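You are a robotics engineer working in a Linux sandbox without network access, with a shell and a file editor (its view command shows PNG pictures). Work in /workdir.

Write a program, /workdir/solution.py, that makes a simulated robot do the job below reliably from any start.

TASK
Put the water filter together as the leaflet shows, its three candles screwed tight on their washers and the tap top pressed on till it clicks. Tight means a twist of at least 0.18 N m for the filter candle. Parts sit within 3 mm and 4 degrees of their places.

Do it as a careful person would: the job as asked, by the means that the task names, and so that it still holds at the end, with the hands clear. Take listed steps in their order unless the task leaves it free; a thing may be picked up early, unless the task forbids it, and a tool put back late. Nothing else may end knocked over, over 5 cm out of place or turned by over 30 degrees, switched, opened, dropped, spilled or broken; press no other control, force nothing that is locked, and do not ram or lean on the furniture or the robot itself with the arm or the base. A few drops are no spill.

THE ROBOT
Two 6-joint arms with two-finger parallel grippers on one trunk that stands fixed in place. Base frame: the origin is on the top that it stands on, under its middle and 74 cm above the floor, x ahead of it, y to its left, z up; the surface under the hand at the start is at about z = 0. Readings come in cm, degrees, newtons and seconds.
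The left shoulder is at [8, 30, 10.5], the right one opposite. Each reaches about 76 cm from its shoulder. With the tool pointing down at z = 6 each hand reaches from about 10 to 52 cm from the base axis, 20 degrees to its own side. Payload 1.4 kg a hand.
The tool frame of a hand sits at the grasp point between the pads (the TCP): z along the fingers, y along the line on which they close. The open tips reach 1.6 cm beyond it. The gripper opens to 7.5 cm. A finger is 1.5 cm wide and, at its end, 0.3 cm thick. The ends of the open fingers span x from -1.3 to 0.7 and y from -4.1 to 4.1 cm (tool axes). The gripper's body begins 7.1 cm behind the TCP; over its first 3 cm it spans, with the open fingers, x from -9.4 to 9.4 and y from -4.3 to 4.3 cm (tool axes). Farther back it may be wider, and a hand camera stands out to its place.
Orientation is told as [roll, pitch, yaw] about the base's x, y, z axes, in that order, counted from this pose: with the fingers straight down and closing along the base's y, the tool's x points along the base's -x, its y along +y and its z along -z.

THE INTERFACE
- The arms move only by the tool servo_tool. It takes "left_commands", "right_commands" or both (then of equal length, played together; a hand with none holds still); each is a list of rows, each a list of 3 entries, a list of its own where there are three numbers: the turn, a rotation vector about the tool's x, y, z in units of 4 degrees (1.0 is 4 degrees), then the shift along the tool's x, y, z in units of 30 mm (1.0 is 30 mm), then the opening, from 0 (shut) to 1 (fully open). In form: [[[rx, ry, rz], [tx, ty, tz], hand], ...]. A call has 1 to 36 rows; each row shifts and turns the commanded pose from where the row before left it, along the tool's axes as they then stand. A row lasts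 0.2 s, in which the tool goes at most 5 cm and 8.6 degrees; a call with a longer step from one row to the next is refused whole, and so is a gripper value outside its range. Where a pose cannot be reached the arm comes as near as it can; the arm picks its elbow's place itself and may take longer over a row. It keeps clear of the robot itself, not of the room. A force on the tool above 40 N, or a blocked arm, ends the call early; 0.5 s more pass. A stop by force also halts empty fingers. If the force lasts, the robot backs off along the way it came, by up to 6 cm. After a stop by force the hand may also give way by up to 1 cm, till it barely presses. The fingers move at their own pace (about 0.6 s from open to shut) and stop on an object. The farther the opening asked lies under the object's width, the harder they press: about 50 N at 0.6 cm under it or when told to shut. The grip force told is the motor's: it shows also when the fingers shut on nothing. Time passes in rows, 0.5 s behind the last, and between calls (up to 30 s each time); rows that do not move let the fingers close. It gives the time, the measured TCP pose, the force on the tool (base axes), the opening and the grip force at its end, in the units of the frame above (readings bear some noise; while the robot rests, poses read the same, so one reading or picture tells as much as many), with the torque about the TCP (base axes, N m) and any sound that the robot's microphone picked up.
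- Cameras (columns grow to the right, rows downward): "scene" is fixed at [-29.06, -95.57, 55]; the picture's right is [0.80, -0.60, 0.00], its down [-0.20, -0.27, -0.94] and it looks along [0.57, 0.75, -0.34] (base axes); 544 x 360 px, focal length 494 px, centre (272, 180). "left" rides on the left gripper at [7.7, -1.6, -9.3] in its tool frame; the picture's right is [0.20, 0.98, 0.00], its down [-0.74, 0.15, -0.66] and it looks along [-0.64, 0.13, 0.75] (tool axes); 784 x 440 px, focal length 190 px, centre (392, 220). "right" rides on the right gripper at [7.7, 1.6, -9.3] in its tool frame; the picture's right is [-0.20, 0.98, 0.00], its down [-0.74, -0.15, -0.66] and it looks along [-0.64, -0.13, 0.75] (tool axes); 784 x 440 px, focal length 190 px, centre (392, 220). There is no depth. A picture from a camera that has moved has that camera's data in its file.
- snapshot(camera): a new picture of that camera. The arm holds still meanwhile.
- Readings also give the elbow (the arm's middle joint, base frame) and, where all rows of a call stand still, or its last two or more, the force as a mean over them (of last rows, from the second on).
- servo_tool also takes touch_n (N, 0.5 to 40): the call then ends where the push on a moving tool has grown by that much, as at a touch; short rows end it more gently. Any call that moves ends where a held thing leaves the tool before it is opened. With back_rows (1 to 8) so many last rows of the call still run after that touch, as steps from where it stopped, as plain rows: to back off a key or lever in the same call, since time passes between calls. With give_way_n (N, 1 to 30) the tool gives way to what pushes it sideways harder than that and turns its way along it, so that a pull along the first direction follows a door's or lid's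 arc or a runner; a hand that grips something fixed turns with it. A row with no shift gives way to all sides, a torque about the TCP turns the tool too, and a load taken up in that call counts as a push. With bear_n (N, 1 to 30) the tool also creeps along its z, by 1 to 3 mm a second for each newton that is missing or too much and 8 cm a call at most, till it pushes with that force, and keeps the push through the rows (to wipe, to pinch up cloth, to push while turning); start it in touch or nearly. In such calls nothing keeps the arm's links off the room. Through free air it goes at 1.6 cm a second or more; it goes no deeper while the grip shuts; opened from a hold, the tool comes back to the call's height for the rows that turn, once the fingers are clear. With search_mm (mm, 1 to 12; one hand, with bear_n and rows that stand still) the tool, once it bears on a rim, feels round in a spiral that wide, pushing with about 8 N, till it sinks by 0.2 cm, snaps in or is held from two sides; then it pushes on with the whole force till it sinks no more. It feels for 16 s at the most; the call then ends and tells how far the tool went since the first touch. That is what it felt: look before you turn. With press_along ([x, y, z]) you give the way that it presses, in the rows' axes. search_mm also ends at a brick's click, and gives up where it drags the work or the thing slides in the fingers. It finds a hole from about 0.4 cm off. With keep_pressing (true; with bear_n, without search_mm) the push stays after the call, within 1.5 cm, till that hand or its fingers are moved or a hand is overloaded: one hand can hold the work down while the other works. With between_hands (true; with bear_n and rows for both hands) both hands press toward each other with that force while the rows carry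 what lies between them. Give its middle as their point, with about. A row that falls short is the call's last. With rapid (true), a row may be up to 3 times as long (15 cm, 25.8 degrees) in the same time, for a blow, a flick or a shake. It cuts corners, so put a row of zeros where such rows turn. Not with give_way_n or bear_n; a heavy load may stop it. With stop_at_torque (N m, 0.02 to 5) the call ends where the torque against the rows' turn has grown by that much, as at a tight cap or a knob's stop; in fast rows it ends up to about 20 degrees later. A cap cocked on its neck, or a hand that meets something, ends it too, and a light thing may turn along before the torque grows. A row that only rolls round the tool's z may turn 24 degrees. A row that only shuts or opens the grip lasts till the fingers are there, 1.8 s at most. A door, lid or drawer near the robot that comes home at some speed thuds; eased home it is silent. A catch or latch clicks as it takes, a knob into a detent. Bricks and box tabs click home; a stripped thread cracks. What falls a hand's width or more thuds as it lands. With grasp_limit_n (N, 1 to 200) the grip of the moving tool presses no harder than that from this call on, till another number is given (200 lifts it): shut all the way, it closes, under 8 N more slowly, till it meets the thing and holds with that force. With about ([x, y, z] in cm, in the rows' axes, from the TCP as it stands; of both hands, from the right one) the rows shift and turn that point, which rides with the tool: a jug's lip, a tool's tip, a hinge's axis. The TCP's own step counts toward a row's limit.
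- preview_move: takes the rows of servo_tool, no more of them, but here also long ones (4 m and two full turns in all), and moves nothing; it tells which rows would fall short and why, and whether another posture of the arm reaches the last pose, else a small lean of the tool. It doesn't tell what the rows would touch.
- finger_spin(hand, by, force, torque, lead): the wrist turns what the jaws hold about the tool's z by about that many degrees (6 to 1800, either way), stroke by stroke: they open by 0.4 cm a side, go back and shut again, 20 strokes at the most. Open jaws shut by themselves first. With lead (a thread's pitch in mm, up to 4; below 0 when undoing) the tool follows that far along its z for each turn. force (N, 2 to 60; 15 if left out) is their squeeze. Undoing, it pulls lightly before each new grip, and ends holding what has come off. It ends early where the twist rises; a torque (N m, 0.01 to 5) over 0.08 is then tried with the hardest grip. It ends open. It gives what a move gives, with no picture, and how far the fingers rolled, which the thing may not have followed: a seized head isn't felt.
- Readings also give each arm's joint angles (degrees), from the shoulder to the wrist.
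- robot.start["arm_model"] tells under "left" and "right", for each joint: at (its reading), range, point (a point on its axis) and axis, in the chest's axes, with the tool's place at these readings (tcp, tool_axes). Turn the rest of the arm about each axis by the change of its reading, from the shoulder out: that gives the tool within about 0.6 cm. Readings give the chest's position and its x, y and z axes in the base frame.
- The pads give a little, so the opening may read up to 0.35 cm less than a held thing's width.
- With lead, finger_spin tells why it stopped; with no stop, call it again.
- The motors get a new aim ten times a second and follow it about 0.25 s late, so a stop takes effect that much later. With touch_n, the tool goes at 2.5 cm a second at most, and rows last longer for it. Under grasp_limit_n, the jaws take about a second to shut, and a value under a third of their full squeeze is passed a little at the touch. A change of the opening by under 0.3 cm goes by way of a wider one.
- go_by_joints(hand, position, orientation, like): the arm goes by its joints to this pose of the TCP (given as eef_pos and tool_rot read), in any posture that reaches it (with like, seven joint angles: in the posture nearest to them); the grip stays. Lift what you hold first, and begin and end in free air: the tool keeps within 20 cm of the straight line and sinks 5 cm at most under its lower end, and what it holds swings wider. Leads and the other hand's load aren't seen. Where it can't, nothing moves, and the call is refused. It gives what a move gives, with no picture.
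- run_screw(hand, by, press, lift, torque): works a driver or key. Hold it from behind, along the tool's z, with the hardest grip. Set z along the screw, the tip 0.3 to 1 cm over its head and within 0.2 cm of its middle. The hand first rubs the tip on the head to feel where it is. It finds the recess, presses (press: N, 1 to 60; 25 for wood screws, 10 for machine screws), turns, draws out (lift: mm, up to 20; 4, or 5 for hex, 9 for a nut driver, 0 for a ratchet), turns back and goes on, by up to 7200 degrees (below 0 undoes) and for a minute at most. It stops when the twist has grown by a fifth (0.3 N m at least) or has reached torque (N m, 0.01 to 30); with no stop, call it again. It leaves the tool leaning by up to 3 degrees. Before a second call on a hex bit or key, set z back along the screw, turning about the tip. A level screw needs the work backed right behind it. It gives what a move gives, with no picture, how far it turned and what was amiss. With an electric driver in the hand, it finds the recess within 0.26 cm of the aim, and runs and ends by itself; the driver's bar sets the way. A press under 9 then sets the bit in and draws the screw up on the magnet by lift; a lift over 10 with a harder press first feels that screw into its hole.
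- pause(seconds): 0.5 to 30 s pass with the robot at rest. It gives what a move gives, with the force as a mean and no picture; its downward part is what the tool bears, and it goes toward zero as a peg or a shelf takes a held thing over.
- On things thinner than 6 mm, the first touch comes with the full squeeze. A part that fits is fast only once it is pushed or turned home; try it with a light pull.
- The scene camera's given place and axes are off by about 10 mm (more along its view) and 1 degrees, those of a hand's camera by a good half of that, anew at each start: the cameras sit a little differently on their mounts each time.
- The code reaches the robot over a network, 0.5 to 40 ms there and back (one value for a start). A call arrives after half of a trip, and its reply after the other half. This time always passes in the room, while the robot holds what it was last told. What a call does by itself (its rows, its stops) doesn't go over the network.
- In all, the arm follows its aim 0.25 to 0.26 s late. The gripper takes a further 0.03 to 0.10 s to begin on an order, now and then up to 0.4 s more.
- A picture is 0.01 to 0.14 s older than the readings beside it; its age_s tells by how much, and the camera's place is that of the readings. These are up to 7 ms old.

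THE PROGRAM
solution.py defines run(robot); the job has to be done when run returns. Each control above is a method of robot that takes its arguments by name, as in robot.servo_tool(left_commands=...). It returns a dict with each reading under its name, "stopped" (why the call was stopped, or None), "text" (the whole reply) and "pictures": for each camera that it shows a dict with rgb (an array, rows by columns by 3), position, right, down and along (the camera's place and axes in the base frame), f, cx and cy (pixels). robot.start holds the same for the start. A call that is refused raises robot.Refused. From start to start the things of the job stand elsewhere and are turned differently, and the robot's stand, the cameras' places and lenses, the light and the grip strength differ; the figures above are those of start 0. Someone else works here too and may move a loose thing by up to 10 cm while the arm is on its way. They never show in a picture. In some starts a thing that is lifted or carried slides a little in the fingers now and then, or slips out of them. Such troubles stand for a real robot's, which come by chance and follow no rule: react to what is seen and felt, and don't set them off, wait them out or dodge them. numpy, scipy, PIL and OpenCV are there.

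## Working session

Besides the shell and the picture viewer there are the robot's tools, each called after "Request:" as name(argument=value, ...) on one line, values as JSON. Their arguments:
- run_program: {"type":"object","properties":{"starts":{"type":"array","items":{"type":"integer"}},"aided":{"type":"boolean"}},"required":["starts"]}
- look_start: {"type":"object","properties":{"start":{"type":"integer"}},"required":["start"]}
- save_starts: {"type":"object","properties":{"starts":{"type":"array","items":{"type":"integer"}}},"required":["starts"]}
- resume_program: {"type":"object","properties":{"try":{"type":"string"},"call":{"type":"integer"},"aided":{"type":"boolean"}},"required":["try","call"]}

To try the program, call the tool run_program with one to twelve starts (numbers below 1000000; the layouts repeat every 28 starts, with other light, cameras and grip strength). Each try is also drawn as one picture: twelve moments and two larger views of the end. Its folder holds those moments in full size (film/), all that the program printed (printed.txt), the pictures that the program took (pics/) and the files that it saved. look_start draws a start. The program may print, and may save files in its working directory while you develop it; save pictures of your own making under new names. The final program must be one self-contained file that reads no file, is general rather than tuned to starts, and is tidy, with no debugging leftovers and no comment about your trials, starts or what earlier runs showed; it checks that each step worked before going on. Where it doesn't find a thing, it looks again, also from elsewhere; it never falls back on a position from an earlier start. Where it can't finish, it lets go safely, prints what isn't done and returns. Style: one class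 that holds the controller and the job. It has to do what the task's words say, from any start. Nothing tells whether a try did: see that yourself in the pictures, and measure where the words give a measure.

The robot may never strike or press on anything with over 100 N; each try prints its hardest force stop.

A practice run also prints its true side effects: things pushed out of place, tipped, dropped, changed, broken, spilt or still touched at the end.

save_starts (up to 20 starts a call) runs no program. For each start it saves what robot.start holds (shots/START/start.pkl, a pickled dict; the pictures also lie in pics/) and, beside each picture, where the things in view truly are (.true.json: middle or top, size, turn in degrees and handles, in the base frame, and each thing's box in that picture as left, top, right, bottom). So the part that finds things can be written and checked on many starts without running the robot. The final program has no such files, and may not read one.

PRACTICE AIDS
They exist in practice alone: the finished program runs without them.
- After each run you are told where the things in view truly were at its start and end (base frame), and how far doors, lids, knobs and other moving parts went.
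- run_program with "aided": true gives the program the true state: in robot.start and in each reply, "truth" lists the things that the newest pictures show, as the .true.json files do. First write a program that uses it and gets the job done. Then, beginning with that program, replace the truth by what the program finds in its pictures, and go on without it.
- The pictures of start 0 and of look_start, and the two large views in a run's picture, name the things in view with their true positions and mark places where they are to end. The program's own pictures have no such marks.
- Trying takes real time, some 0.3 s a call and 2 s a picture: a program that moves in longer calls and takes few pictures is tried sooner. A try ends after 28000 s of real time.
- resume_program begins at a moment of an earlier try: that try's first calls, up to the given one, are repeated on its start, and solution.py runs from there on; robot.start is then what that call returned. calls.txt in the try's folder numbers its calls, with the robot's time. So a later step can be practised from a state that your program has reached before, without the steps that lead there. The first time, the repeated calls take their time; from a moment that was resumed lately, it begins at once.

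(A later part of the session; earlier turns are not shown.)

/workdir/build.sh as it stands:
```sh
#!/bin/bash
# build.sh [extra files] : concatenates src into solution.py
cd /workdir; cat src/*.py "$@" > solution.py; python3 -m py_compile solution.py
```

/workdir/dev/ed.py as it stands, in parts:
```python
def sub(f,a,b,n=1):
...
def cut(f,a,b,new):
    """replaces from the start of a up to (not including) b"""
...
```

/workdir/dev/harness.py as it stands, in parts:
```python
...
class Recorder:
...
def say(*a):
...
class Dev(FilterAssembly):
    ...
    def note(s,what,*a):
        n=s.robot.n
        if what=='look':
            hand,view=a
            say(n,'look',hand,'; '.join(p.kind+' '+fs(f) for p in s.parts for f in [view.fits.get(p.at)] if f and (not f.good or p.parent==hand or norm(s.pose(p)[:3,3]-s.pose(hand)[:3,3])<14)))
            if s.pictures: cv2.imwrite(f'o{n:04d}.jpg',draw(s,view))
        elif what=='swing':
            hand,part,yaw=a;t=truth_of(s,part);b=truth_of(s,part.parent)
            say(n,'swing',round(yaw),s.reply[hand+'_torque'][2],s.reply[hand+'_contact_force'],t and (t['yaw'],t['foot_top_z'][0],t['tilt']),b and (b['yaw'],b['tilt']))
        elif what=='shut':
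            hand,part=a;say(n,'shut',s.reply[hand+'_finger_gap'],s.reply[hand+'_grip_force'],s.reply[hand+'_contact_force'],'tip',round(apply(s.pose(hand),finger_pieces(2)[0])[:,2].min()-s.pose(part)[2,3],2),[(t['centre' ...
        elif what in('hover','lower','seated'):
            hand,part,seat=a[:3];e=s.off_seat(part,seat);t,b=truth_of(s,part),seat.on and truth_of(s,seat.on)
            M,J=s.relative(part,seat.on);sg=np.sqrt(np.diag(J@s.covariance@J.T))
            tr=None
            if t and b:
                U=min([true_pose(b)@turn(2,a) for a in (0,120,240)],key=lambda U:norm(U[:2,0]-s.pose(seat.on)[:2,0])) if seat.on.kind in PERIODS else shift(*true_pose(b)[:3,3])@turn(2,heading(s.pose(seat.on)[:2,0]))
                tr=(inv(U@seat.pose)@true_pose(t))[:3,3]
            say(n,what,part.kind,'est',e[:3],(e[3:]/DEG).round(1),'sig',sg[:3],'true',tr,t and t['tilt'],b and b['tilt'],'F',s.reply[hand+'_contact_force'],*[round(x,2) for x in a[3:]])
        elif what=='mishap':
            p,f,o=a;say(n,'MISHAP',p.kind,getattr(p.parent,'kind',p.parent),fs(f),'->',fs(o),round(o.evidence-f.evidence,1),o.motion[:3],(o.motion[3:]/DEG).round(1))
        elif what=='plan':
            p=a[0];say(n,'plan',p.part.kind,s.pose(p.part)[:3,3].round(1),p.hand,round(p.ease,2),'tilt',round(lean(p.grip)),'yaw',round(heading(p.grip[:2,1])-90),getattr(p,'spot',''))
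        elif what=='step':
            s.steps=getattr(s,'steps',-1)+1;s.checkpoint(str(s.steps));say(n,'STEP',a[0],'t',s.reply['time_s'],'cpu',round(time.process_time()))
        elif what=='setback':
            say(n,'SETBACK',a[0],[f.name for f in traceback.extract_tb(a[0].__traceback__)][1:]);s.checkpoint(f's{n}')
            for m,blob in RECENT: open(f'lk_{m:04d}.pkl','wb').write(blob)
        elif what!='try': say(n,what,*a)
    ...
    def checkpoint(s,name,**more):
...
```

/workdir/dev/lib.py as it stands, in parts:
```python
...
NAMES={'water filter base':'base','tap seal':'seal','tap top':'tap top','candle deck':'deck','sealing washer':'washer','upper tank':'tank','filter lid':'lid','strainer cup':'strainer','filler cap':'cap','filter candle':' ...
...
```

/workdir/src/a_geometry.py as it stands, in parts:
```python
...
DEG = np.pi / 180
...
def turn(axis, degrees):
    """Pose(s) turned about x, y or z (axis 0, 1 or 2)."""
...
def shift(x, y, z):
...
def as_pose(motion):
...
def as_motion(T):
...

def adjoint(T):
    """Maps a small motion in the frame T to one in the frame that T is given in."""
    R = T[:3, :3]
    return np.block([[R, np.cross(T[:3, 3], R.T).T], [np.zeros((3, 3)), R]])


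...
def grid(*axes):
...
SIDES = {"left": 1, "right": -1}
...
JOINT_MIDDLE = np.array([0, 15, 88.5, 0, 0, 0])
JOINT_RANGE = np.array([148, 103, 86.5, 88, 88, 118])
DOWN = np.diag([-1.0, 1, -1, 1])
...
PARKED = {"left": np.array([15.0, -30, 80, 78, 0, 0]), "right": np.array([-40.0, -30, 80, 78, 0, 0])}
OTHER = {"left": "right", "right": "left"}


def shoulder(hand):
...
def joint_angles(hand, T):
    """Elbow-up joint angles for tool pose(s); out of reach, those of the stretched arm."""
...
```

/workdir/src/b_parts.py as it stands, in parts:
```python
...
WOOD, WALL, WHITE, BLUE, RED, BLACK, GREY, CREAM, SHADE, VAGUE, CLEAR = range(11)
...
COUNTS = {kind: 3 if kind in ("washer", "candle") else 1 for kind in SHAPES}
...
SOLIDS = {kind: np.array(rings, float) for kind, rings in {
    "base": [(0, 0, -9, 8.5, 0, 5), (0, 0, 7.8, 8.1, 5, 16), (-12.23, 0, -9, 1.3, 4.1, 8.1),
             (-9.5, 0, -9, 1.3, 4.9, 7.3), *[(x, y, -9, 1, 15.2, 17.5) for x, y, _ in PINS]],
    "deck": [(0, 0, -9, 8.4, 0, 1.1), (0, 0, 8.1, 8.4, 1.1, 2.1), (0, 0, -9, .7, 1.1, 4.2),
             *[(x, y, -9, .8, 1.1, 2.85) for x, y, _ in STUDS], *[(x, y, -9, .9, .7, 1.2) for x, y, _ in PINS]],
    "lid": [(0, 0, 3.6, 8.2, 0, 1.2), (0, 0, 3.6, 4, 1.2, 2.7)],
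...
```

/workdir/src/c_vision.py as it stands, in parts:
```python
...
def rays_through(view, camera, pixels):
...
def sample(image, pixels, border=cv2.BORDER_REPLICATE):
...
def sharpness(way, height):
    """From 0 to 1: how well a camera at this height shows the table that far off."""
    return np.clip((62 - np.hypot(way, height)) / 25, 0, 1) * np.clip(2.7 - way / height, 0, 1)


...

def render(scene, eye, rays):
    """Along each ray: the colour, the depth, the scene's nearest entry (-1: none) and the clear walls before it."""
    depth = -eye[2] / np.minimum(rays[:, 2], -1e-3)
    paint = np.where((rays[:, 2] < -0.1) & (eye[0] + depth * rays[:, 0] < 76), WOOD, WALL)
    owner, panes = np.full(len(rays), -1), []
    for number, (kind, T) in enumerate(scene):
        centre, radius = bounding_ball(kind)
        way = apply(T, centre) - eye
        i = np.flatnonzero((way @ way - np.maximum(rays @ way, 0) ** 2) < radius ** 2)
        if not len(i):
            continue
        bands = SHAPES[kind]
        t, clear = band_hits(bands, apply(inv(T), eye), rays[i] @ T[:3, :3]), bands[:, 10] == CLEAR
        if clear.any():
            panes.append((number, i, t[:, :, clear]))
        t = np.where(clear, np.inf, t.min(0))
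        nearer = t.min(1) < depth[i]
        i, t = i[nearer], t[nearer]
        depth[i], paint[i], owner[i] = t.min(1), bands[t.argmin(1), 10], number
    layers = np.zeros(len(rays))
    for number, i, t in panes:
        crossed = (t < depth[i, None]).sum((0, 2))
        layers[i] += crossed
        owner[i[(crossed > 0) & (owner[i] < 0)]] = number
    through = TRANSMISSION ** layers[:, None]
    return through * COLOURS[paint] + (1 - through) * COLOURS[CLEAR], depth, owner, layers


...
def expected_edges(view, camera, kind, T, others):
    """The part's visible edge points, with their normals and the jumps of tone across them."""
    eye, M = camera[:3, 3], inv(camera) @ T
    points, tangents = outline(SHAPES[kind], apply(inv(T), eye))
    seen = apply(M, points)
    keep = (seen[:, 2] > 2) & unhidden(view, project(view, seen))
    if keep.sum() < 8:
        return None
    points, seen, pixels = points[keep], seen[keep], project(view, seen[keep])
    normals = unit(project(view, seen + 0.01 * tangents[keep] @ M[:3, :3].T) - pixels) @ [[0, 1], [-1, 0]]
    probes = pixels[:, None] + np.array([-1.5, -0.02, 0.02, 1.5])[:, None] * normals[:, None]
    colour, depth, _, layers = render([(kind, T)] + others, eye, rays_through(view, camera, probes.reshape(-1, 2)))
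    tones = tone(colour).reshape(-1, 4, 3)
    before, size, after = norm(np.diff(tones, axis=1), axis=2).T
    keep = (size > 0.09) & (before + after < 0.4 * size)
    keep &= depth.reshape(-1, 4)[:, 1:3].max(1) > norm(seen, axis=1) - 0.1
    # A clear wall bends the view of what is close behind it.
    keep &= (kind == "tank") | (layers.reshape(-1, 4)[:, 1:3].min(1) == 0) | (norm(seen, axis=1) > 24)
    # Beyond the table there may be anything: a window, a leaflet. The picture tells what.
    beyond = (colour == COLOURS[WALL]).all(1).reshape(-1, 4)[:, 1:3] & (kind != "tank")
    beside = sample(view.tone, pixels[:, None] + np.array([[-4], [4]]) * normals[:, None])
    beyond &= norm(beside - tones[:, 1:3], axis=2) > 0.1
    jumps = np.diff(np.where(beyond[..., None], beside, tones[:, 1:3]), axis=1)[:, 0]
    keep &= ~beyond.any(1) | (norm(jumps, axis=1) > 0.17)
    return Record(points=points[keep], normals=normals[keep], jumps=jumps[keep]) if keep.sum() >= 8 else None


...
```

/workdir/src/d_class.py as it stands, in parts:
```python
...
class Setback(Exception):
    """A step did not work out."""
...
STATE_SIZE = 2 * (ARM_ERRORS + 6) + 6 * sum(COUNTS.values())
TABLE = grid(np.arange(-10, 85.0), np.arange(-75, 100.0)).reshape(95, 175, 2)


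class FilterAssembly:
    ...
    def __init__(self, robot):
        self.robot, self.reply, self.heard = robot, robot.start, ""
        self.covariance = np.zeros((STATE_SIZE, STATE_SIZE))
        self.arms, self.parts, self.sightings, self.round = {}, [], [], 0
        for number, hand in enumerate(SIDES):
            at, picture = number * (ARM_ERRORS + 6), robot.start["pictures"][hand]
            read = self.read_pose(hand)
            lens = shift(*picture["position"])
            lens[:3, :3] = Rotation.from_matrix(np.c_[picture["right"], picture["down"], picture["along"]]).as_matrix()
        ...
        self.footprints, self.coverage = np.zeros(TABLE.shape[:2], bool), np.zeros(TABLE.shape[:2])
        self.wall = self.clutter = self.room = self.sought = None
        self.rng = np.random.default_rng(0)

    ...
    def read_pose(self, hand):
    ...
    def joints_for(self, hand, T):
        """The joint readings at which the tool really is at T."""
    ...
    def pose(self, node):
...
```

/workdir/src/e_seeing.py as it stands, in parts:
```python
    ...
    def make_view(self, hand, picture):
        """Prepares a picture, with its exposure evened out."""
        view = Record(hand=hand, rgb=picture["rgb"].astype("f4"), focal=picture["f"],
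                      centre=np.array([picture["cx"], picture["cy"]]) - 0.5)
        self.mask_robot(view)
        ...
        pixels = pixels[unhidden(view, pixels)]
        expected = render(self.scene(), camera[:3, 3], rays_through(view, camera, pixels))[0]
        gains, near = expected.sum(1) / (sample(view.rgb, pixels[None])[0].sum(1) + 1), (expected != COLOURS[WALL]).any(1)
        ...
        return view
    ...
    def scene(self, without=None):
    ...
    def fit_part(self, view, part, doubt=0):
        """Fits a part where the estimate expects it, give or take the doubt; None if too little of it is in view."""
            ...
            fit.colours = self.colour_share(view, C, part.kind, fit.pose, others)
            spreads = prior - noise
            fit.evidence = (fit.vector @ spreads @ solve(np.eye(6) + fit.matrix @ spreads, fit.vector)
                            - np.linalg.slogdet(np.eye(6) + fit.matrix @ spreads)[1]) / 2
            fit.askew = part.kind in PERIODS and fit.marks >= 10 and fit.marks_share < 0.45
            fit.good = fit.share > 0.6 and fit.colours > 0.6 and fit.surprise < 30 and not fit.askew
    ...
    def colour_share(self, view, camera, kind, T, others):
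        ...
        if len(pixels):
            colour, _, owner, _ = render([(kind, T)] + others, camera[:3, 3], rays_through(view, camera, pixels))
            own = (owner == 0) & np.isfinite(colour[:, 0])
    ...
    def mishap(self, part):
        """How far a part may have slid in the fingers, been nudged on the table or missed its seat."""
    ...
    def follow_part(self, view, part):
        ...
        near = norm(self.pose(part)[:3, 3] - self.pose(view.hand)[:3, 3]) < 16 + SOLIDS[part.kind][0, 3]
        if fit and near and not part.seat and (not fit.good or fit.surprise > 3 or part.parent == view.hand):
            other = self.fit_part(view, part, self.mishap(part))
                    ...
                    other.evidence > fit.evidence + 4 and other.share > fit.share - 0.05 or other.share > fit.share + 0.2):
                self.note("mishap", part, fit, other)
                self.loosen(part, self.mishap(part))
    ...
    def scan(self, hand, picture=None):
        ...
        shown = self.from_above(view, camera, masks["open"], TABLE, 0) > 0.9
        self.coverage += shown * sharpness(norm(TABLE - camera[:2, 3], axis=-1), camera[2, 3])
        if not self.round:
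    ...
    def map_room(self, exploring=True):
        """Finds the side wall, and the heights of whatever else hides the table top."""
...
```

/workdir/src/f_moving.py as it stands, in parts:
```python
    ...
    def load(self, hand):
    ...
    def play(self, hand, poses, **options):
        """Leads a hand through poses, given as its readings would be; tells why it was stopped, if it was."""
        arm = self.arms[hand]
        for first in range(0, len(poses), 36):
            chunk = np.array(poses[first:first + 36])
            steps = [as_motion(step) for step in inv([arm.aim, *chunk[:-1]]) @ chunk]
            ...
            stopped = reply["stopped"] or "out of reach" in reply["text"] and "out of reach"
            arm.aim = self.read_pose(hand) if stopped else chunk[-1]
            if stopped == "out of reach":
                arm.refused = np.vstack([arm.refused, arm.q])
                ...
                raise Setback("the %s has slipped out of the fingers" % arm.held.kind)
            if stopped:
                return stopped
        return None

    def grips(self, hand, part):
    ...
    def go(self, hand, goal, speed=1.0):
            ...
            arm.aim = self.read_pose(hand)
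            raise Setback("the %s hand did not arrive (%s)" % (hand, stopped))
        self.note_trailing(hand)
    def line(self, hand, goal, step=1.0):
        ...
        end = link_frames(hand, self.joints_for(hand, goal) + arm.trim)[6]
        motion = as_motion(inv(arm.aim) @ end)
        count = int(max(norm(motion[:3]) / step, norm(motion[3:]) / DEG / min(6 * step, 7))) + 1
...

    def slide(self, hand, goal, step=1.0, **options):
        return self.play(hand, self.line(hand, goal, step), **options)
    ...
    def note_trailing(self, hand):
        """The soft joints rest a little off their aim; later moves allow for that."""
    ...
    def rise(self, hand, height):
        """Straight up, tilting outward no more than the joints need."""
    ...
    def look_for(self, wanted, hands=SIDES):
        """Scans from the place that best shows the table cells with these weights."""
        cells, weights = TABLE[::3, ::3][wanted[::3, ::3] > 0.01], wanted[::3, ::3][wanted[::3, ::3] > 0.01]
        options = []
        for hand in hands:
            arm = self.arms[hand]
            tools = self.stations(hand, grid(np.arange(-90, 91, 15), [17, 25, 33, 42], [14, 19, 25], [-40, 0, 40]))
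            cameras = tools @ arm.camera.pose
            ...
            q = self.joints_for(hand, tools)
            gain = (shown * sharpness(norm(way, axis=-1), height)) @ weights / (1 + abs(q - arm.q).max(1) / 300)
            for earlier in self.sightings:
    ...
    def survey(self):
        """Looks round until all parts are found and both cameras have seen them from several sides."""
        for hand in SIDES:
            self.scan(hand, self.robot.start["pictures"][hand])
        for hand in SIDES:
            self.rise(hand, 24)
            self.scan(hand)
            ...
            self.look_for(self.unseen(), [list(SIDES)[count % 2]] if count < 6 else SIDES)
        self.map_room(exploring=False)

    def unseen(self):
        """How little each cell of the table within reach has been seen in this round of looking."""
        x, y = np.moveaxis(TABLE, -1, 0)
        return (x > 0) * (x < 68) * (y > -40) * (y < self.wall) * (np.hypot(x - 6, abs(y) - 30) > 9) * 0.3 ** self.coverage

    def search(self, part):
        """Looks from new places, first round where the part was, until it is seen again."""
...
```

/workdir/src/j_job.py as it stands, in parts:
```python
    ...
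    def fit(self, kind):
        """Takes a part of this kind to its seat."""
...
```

```bash
cd /workdir; cat > dev/t14.py <<'E'
from lib import *
def rp(r,h):
    roll,pitch,yaw=r[h+'_tool_rot'];return shift(*r[h+'_eef_pos'])@turn(2,yaw)@turn(1,pitch)@turn(0,roll)@DOWN
out=[]
for f in sorted(glob.glob('runs/02[0-9]*/log.pkl')+glob.glob('runs/01[5-9]*/log.pkl')):
    L=pickle.load(open(f,'rb'))
    if L[0][2]['time_s']>0: continue
    aim={h:rp(L[0][2],h) for h in SIDES}
    for n,(name,kw,r) in enumerate(L):
        if name!='servo_tool': continue
        h='left' if 'left_commands' in kw else 'right'
        for ro,t,g in kw[h+'_commands']: aim[h]=aim[h]@as_pose(np.r_[np.array(t)*3,np.array(ro)*4*DEG])
        q=joint_angles(h,aim[h]);d=joint_angles(h,rp(r,h))-q
        if r['stopped'] or 'out of reach' in r['text']: aim[h]=rp(r,h)
        else: out.append((f[5:17],n,q,d))
Q=np.array([o[2] for o in out]);D=np.array([o[3] for o in out])
for lo in range(74,90,2):
    m=(Q[:,3]>lo)&(Q[:,3]<=lo+2);print(lo,m.sum(),np.percentile(D[m,3],[0,10,50,90]) if m.any() else '')
for o in out:
    if abs(o[3]).max()>2.6: print(o[0],o[1],o[2].round(0),o[3].round(1))
E
python3 dev/t14.py | head -50
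```

```text
74 298 [-1.89 -0.67  0.19  1.04]
76 337 [-1.66 -0.55  0.04  0.88]
78 299 [-4.16 -1.21 -0.16  0.68]
80 405 [-4.37 -1.37 -0.11  0.89]
82 201 [-2.73 -1.41 -0.23  0.74]
84 17 [-4.16 -1.58  0.4   1.06]
86 1 [-0.3 -0.3 -0.3 -0.3]
88 0 
017_start0/l 17 [ 24. -55. 100.  70.   3.   2.] [-6.5  0.3 -0.5  0.5 -5.9 -2.8]
017_start0/l 42 [-70. -52.  97.  81. -45. -26.] [-3.5  0.9 -0.6  2.6 -2.9 -3.7]
017_start0/l 65 [-46. -10. 129.  25.  -8. -15.] [ 0.2 -2.3 -2.3  2.7  0.3  0.4]
018_start0/l 17 [ 50. -54.  99.  73.  27.  13.] [ 2.7  0.6 -0.5  1.4  2.4  2.1]
018_start0/l 40 [-61. -53.  98.  77. -37. -19.] [-11.3   1.   -1.1   5.7  -9.6  -8.4]
018_start0/l 65 [-49. -54.  99.  73. -26. -13.] [-7.1  0.1  0.1  1.7 -6.2 -3.7]
018_start0/l 86 [-47. -54.  99.  73. -25. -12.] [-16.9   1.   -1.    5.1 -14.7  -9.7]
019_start0/l 180 [-36.  23.  47.  66.   4.   1.] [-0.2  1.3 -3.   3.3 -0.5 -0.2]
019_start0/l 182 [-36.  19.  56.  60.   5.   1.] [-0.1  2.1 -2.9  3.4 -0.5 -0. ]
019_start0/l 184 [-36.  19.  56.  59.   5.   1.] [-0.2  1.8 -2.2  2.9 -0.5 -0. ]
019_start0/l 185 [-35.  18.  56.  59.   5.   1.] [-0.3  1.7 -2.1  2.9 -0.4 -0.2]
019_start0/l 186 [-35.  18.  57.  58.   5.   1.] [-0.   1.6 -2.1  2.8 -0.2 -0.1]
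019_start0/l 187 [-36.  16.  62.  54.   5.   1.] [-0.1  1.5 -2.5  2.7 -0.2 -0.1]
021_start0/l 164 [-35.  22.  37.  77.   4.   1.] [ 0.4  1.6 -3.2  2.9  0.2  0.3]
021_start0/l 166 [-36.  23.  46.  66.   4.   0.] [ 0.5  1.1 -2.1  2.8  0.2  0.3]
021_start0/l 252 [-42.   4.  89.  28. -16. -13.] [-0.4 -0.5 -0.1 -0.3 -2.6 -2. ]
021_start0/l 253 [-41.   4.  90.  27. -13. -11.] [-0.3 -0.5 -0.2  0.1 -2.7 -2.2]
021_start0/l 313 [-13.  26.  53.  81.  58.  65.] [ 0.1 -1.7  2.6 -1.9 -0.2 -2.1]
021_start0/l 334 [-13.  26.  53.  81.  58.  65.] [ 0.1 -1.6  2.8 -2.2 -0.  -1.7]
021_start0/l 335 [-13.  26.  53.  81.  58.  65.] [-0.  -1.6  2.7 -2.  -0.  -1. ]
021_start0/l 345 [-33.  -5.  97.  28. -10.  -8.] [-0.4  0.4 -0.4  0.5 -2.7 -2.5]
021_start0/l 458 [-23.   4.  68.  52.   3.  -1.] [ 0.3 -1.1  2.7  0.  -0.6  0.3]
021_start0/l 460 [-23.  15.  40.  69.   3.  -1.] [ 0.  -1.3  3.3 -0.1 -0.8  0.1]
021_start0/l 466 [-23.  15.  40.  70.   3.  -1.] [ 0.2 -1.3  3.1  0.  -0.9 -0. ]
021_start1/l 454 [ 17. -18. 100.  55.  -6. -10.] [-0.  -0.1  0.   0.4 -2.2 -2.7]
021_start1/l 455 [ 18. -18. 101.  55.  -3.  -7.] [ 0.3 -0.  -0.1  0.6 -2.1 -2.9]
021_start2/l 459 [-39.   1.  79.  68. -38. -48.] [ 0.2  0.1 -0.3  1.5 -1.  -2.7]
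021_start2/l 460 [-39.  -0.  81.  65. -36. -44.] [ 0.1 -0.1 -0.1  1.3 -1.2 -2.6]
021_start3/l 276 [-2. 18. 61. 83. 57. 71.] [ 0.2 -1.9  2.9 -2.5  0.2 -1.8]
021_start3/l 281 [-3. 18. 61. 82. 57. 71.] [ 0.2 -1.7  2.7 -2.1  0.1 -2.4]
022_start10/ 40 [ 21.  58.  44.  60. -40. -61.] [-0.9 -2.2 -0.9  0.4 -2.9  0. ]
022_start10/ 42 [ 22.  60.  45.  59. -39. -61.] [-1.4 -3.4 -2.6  1.1 -5.   0. ]
022_start10/ 43 [ 22.  61.  47.  58. -37. -61.] [-1.9 -5.3 -2.2 -0.7 -7.   0.7]
022_start10/ 44 [ 23.  63.  47.  60. -35. -62.] [-2.4 -5.9 -3.9 -0.7 -8.5  1.1]
022_start10/ 45 [ 23.  63.  47.  60. -35. -62.] [ 0.1 -3.8 -2.  -5.6 -4.9  0.5]
022_start10/ 46 [ 23.  63.  47.  60. -35. -62.] [ 0.2 -3.4 -2.2 -5.9 -4.2  0.3]
022_start10/ 47 [ 21.  59.  56.  53. -40. -65.] [ 0.7 -3.3 -2.1 -6.9 -4.8  2. ]
022_start10/ 49 [ 19.  57.  62.  47. -46. -66.] [ 0.6 -2.9 -2.9 -5.7 -4.9  1.4]
022_start10/ 51 [ 18.  57.  61.  49. -46. -72.] [ 1.  -3.4 -3.2 -6.9 -5.4  1.2]
022_start10/ 53 [ 17.  59.  59.  51. -46. -77.] [ 1.1 -3.7 -2.5 -6.3 -6.   0.1]
022_start10/ 55 [ 19.  60.  53.  56. -47. -82.] [ 0.2 -3.  -1.3 -5.5 -5.1  0.4]
022_start10/ 57 [ 20.  65.  40.  68. -40. -87.] [-0.2 -2.6 -0.4 -4.9 -3.3 -0.3]
```

```bash
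cd /workdir; cat >> dev/t14.py <<'E'
print('----')
for o in out:
    if o[2][3]>78 and o[3][3]<-2.2: print(o[0],o[1],o[2].round(0),o[3].round(1))
m=Q[:,3]>80
import matplotlib
E
python3 dev/t14.py 2>&1| sed -n '/----/,$p' | head -40
```

```text
----
021_start0/l 393 [-18.  17.  66.  82.  64.  73.] [ 0.3 -1.1  2.  -2.3 -0.4 -1.7]
021_start0/l 419 [-18.  17.  67.  82.  64.  73.] [ 0.3 -1.3  2.2 -2.3  0.  -2.4]
021_start3/l 276 [-2. 18. 61. 83. 57. 71.] [ 0.2 -1.9  2.9 -2.5  0.2 -1.8]
021_start3/l 306 [-3. 18. 62. 82. 57. 71.] [ 0.1 -1.1  2.1 -2.2  0.  -1.7]
022_start9/l 124 [-23.  22.  37.  84.  23.  36.] [ 0.   0.9 -1.2 -4.2  0.   0.2]
022_start9/l 125 [-17.  16.  39.  85.  30.  38.] [ 0.   0.2  0.4 -3.1 -0.3 -0.1]
022_start9/l 155 [-42.  31.  39.  83.   2.   2.] [-0.2 -0.7  2.4 -2.7 -0.1 -0.1]
022_start9/l 302 [-17.  30.  42.  81.  54.  65.] [ 0.5 -2.8  2.2 -4.4  1.3 -2.8]
022_start9/l 303 [-17.  30.  42.  81.  54.  65.] [ 0.5 -1.9  3.1 -2.8  0.8 -1.6]
022_start9/l 308 [-17.  30.  43.  80.  53.  65.] [ 0.2 -2.   1.4 -3.8  1.  -2.3]
022_start9/l 314 [-17.  30.  43.  80.  53.  65.] [ 0.3 -2.5  2.8 -4.3  0.6 -2.5]
022_start9/l 320 [-17.  29.  44.  80.  53.  65.] [ 0.3 -2.3  2.5 -3.7  1.1 -2.7]
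022_start9/l 321 [-17.  29.  44.  80.  53.  65.] [ 0.4 -2.4  3.5 -2.8  0.5 -1.6]
022_start9/l 326 [-17.  29.  44.  80.  53.  65.] [ 0.2 -2.4  2.7 -4.2  1.4 -2.9]
022_start9/l 327 [-17.  29.  44.  80.  53.  65.] [ 0.1 -1.1  2.3 -2.2  0.6 -1.6]
022_start9/l 332 [-17.  30.  44.  79.  53.  65.] [ 0.2 -2.4  2.5 -4.   1.1 -3. ]
022_start9/l 338 [-17.  29.  44.  79.  53.  65.] [ 0.2 -2.5  3.1 -4.1  1.1 -3. ]
022_start9/l 339 [-17.  29.  44.  79.  53.  65.] [ 0.1 -1.7  2.8 -2.5  0.4 -1.4]
022_start9/l 344 [-17.  29.  45.  79.  53.  65.] [ 0.2 -2.   1.8 -3.6  1.  -2.7]
022_start9/l 345 [-17.  29.  45.  79.  53.  65.] [ 0.2 -2.   3.  -3.   0.7 -1.7]
022_start9/l 353 [-17.  29.  45.  79.  53.  65.] [ 0.4 -1.8  2.1 -3.   1.4 -2. ]
022_start9/l 354 [-17.  29.  45.  79.  53.  65.] [ 0.3 -1.4  2.4 -2.4  0.5 -1. ]
022_start9/l 443 [-23.  20.  58.  81.  55.  71.] [ 0.1 -1.3  1.9 -2.4  0.4 -1.5]
Traceback (most recent call last):
  File "/workdir/dev/t14.py", line 25, in <module>
    import matplotlib
ModuleNotFoundError: No module named 'matplotlib'
```

```bash
cd /workdir; cat dev/layouts.py; ls shots/10 shots/10/pics; cat > dev/truejob.py <<'E'
from lib import *
def truth_list(n):
    out={}
    def add(ts):
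        for t in ts: out.setdefault((t['name'],round(t['centre'][0]),round(t['centre'][1])),t)
    for f in glob.glob(f'shots/{n}/**/*.true.json',recursive=True):
        d=json.load(open(f));add(d if isinstance(d,list) else d['things'])
    return list(out.values())
if __name__=='__main__':
    for n in range(28):
        ts=truth_list(n);ks=[NAMES[t['name']] for t in ts if t['name'] in NAMES]
        print(n,len(ks),[k for k in COUNTS if ks.count(k)<COUNTS[k]],[(t['centre'],t['size'],t['yaw']) for t in ts if 'filter leaflet' in t['name']])
E
python3 dev/truejob.py
```

```text
import json,pickle,glob,numpy as np,cv2
for s in range(28):
    T={}
    for c in ['scene','left','right']:
        for t in json.load(open(f'shots/{s}/pics/000_{c}.true.json'))['things']:
            T[(t['name'],tuple(t['centre']))]=t
    d=pickle.load(open(f'shots/{s}/start.pkl','rb'))
    print(s,'L',d['left_eef_pos'],'R',d['right_eef_pos'],'cam',d['pictures']['scene']['position'],d['pictures']['scene']['f'],d['pictures']['left']['f'])
    print('    ',' | '.join(f"{k[0].replace('water filter ','').replace('sealing ','').replace('filter ','')} {k[1][0]:.0f},{k[1][1]:.0f}"+(f" y{t['yaw']:.0f}" if 'base' in k[0] or 'deck' in k[0] or 'tank' in k[0] or 'leaf' in k[0] or 'lid' in k[0] else '') for k,t in sorted(T.items())))
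ims=[cv2.cvtColor(pickle.load(open(f'shots/{s}/start.pkl','rb'))['pictures']['scene']['rgb'],cv2.COLOR_RGB2BGR) for s in range(28)]
for i,im in enumerate(ims): cv2.putText(im,str(i),(5,25),0,1,(0,0,255),2)
for j in range(0,28,12):
    g=ims[j:j+12]; g+= [np.zeros_like(g[0])]*(12-len(g))
    cv2.imwrite(f'v/scenes{j//12}.jpg',np.vstack([np.hstack(g[r*3:r*3+3]) for r in range(4)]))
shots/10:
pics
start.pkl

shots/10/pics:
000_left.json
000_left.png
000_left.true.json
000_right.json
000_right.png
000_right.true.json
000_scene.json
000_scene.png
000_scene.true.json
0 13 ['tap top'] [([66.9, -19.4, 13.3], [42.0, 19.3, 26.5], -89.0)]
1 14 [] []
2 13 ['washer'] []
3 13 ['washer'] []
4 14 [] []
5 13 ['washer'] [([67.0, -14.2, 13.3], [42.0, 19.3, 26.5], -91.0)]
6 11 ['tap top', 'washer', 'seal'] [([66.4, -13.4, 13.3], [42.0, 19.3, 26.5], -90.0)]
7 13 ['washer'] [([66.9, -15.0, 13.3], [42.0, 19.3, 26.5], -90.0)]
8 12 ['washer', 'seal'] [([66.9, -15.0, 13.3], [42.0, 19.3, 26.5], -90.0)]
9 12 ['washer', 'seal'] [([66.9, -15.0, 13.3], [42.0, 19.3, 26.5], -90.0)]
10 14 [] []
11 14 [] []
12 10 ['candle', 'washer', 'seal'] [([66.9, -15.0, 13.3], [42.0, 19.3, 26.5], -90.0)]
13 14 [] []
14 13 ['seal'] []
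15 13 ['seal'] [([66.9, -15.0, 13.3], [42.0, 19.3, 26.5], -90.0)]
16 14 [] []
17 13 ['seal'] []
18 13 ['seal'] []
19 14 [] []
20 13 ['seal'] [([66.9, -15.0, 13.3], [42.0, 19.3, 26.5], -90.0)]
21 13 ['seal'] []
22 13 ['seal'] []
23 14 [] []
24 13 ['washer'] [([67.1, -14.5, 13.3], [42.0, 19.3, 26.5], -89.0)]
25 14 [] []
26 14 [] []
27 14 [] []
```

```bash
cd /workdir/dev; cat ed.py; cat > /tmp/e1.py <<'E'
from ed import *
sub('a','JOINT_RANGE = np.array([148, 103, 86.5, 88, 88, 118])','JOINT_RANGE = np.array([148, 103, 86.5, 85, 88, 118])')
# rendering with the known bare table
sub('c','''    return np.clip((62 - np.hypot(way, height)) / 25, 0, 1) * np.clip(2.7 - way / height, 0, 1)''','''    return np.clip((62 - np.hypot(way, height)) / 37, 0, 1) * np.clip(2.7 - way / height, 0, 1)''')
sub('c','''def render(scene, eye, rays):
    """Along each ray: the colour, the depth, the scene's nearest entry (-1: none) and the clear walls before it."""
    depth = -eye[2] / np.minimum(rays[:, 2], -1e-3)
    paint = np.where((rays[:, 2] < -0.1) & (eye[0] + depth * rays[:, 0] < 76), WOOD, WALL)
''','''def render(view, camera, scene, pixels):
    """At each pixel: the colour, the depth, the scene's nearest entry (-1: none) and the clear walls before it."""
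    eye, rays = camera[:3, 3], rays_through(view, camera, pixels)
    depth = -eye[2] / np.minimum(rays[:, 2], -1e-3)
    cells = (eye + depth[:, None] * rays)[None, :, 1::-1] - TABLE[0, 0, ::-1]
    paint = np.where((rays[:, 2] < -0.1) & (sample(view.table, cells)[0] > 0.5), WOOD, WALL)
''')
sub('c','''render([(kind, T)] + others, eye, rays_through(view, camera, probes.reshape(-1, 2)))''','''render(view, camera, [(kind, T)] + others, probes.reshape(-1, 2))''')
sub('c','''    # Beyond the table there may be anything: a window, a leaflet. The picture tells what.''','''    # Beyond the bare table there may be anything: a window, a leaflet. The picture tells what.''')
sub('d','''TABLE = grid(np.arange(-10, 85.0), np.arange(-75, 100.0)).reshape(95, 175, 2)
''','')
sub('a','''OTHER = {"left": "right", "right": "left"}
''','''OTHER = {"left": "right", "right": "left"}
TABLE = grid(np.arange(-10, 85.0), np.arange(-75, 100.0)).reshape(95, 175, 2)
''')
sub('d','''        self.wall = self.clutter''','''        self.table = (TABLE[..., 0] < 76).astype("f4")
        self.wall = self.clutter''')
sub('e','''focal=picture["f"],
''','''focal=picture["f"], table=self.table,
''')
sub('e','render(self.scene(), camera[:3, 3], rays_through(view, camera, pixels))[0]','render(view, camera, self.scene(), pixels)[0]')
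sub('e','render([(kind, T)] + others, camera[:3, 3], rays_through(view, camera, pixels))','render(view, camera, [(kind, T)] + others, pixels)')
cut('e','            spreads = prior - noise','            fit.askew','')
cut('e','        if fit and near and not part.seat','                self.note("mishap"','''        if fit and near and not part.seat and (not fit.good or fit.surprise > 12 or fit.share < 0.8):
            other = self.fit_part(view, part, self.mishap(part))
            if other and other.good and other.count > 0.6 * fit.count and other.share > max(
                    0.7, fit.share + (-0.03 if fit.surprise > 12 else 0.15)):
''')
sub('e','''        self.coverage += shown * sharpness(norm(TABLE - camera[:2, 3], axis=-1), camera[2, 3])''','''        shown = shown * sharpness(norm(TABLE - camera[:2, 3], axis=-1), camera[2, 3])
        self.coverage = np.maximum(self.coverage, shown)''')
sub('f','''        self.map_room(exploring=False)
''','''        self.map_room(exploring=False)
        self.table *= (self.clutter == 0) & (TABLE[..., 1] < self.wall)
''')
sub('f','''        cells, weights = TABLE[::3, ::3][wanted[::3, ::3] > 0.01], wanted[::3, ::3][wanted[::3, ::3] > 0.01]
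''','''        some = (wanted > 0.001) & (TABLE % 3 == 0).all(-1)
        cells, weights, covered = TABLE[some], wanted[some], self.coverage[some]
''')
sub('f','[17, 25, 33, 42], [14, 19, 25]','[17, 25, 33, 42, 50], [14, 19, 25]')
sub('f','''            gain = (shown * sharpness(norm(way, axis=-1), height)) @ weights / (1 + abs(q - arm.q).max(1) / 300)''','''            better = np.maximum(shown * sharpness(norm(way, axis=-1), height) - 0.9 * covered, 0)
            gain = better @ weights / (1 + abs(q - arm.q).max(1) / 300)''')
cut('f','''        return (x > 0) * (x < 68)''','''    def search(''','''        cells = (x > 0) & (x < 68) & (y > -40) & (y < self.wall) & (np.hypot(x - 6, abs(y) - 30) > 9)
        for part in self.parts:
            if not part.parent and not part.missed:
                cells &= norm(TABLE - part.pose[:2, 3], axis=-1) > SOLIDS[part.kind][0, 3] + 1.5
        return cells * (1.05 - self.coverage) * (1 - 0.8 * (self.clutter > 0))

''')
# moving
sub('f','''        arm = self.arms[hand]
        for first in range(0, len(poses), 36):''','''        arm = self.arms[hand]
        poses = [pose for a, b in zip([arm.aim, *poses], poses) for pose in between(a, b, 4.8, 8.4)]
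        for first in range(0, len(poses), 36):''')
sub('a','''def adjoint(T):''','''def between(start, end, length, degrees):
    """Poses that lead straight from one pose to another, in steps of at most this length and turn."""
    motion = as_motion(inv(start) @ end)
    count = int(max(norm(motion[:3]) / length, norm(motion[3:]) / DEG / degrees)) + 1
    return [start @ as_pose(motion * (k + 1) / count) for k in range(count)]


def adjoint(T):''')
cut('f','''        motion = as_motion(inv(arm.aim) @ end)''','''    def slide(''','''        return between(arm.aim, end, step, min(6 * step, 7))

''')
sub('f','''            arm.aim = self.read_pose(hand)
            raise Setback("the %s hand did not arrive''','''            raise Setback("the %s hand did not arrive''')
sub('f','''        if stopped:
            raise Setback("the %s hand was stopped (%s)" % (hand, stopped))
        self.note_trailing(hand)
''','''        self.note("settle", hand, goal)
        if stopped or norm((self.pose(hand) - goal)[:3, 3]) > 1.3:
            self.arms[hand].refused = np.vstack([self.arms[hand].refused, self.joints_for(hand, goal)])
            raise Setback("the %s hand was held up (%s)" % (hand, stopped or "by a touch"))
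        self.note_trailing(hand)
''')
sub('j','''                for hand in SIDES:
                    if self.pose(hand)[2, 3] < 20:
                        self.rise(hand, 24)
''','')
E
python3 /tmp/e1.py 2>&1 || (cp /tmp/e1.py ./_e.py; python3 _e.py); cd ..; python3 - <<'E'
import re
s=open('/workdir/dev/harness.py').read()
s=s.replace(",round(o.evidence-f.evidence,1)","")
s=s.replace("        elif what=='plan':","        elif what=='settle':\n            d=norm((s.pose(a[0])-a[1])[:3,3])\n            if d>.6: say(n,'MISS',round(d,2),s.reply[a[0]+'_contact_force'])\n        elif what=='plan':")
open('/workdir/dev/harness.py','w').write(s)
E
cat > dev/x9.py <<'E'
@guarded
def run(robot,box):
    job=Dev(Recorder(robot));box.append(job)
    job.survey();job.checkpoint('0')
    print(len(job.parts),'parts in',job.robot.n,'calls')
E
./build.sh dev/harness.py dev/x9.py; grep -n "def line" -A6 src/f_moving.py
```

```text
def sub(f,a,b,n=1):
    p='/workdir/src/'+[x for x in __import__('os').listdir('/workdir/src') if x.startswith(f) and x.endswith('.py')][0];s=open(p).read()
    assert s.count(a)==n,(f,a,s.count(a));open(p,'w').write(s.replace(a,b))
def cut(f,a,b,new):
    """replaces from the start of a up to (not including) b"""
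    p='/workdir/src/'+[x for x in __import__('os').listdir('/workdir/src') if x.startswith(f) and x.endswith('.py')][0];s=open(p).read()
    i=s.index(a);j=s.index(b,i+1) if b else len(s);open(p,'w').write(s[:i]+new+s[j:])
Traceback (most recent call last):
  File "/tmp/e1.py", line 1, in <module>
    from ed import *
ModuleNotFoundError: No module named 'ed'
140:    def line(self, hand, goal, step=1.0):
141-        """Readings along a straight line to the pose, in steps of at most this length."""
142-        arm = self.arms[hand]
143-        end = link_frames(hand, self.joints_for(hand, goal) + arm.trim)[6]
144-        return between(arm.aim, end, step, min(6 * step, 7))
145-
146-    def slide(self, hand, goal, step=1.0, **options):
```

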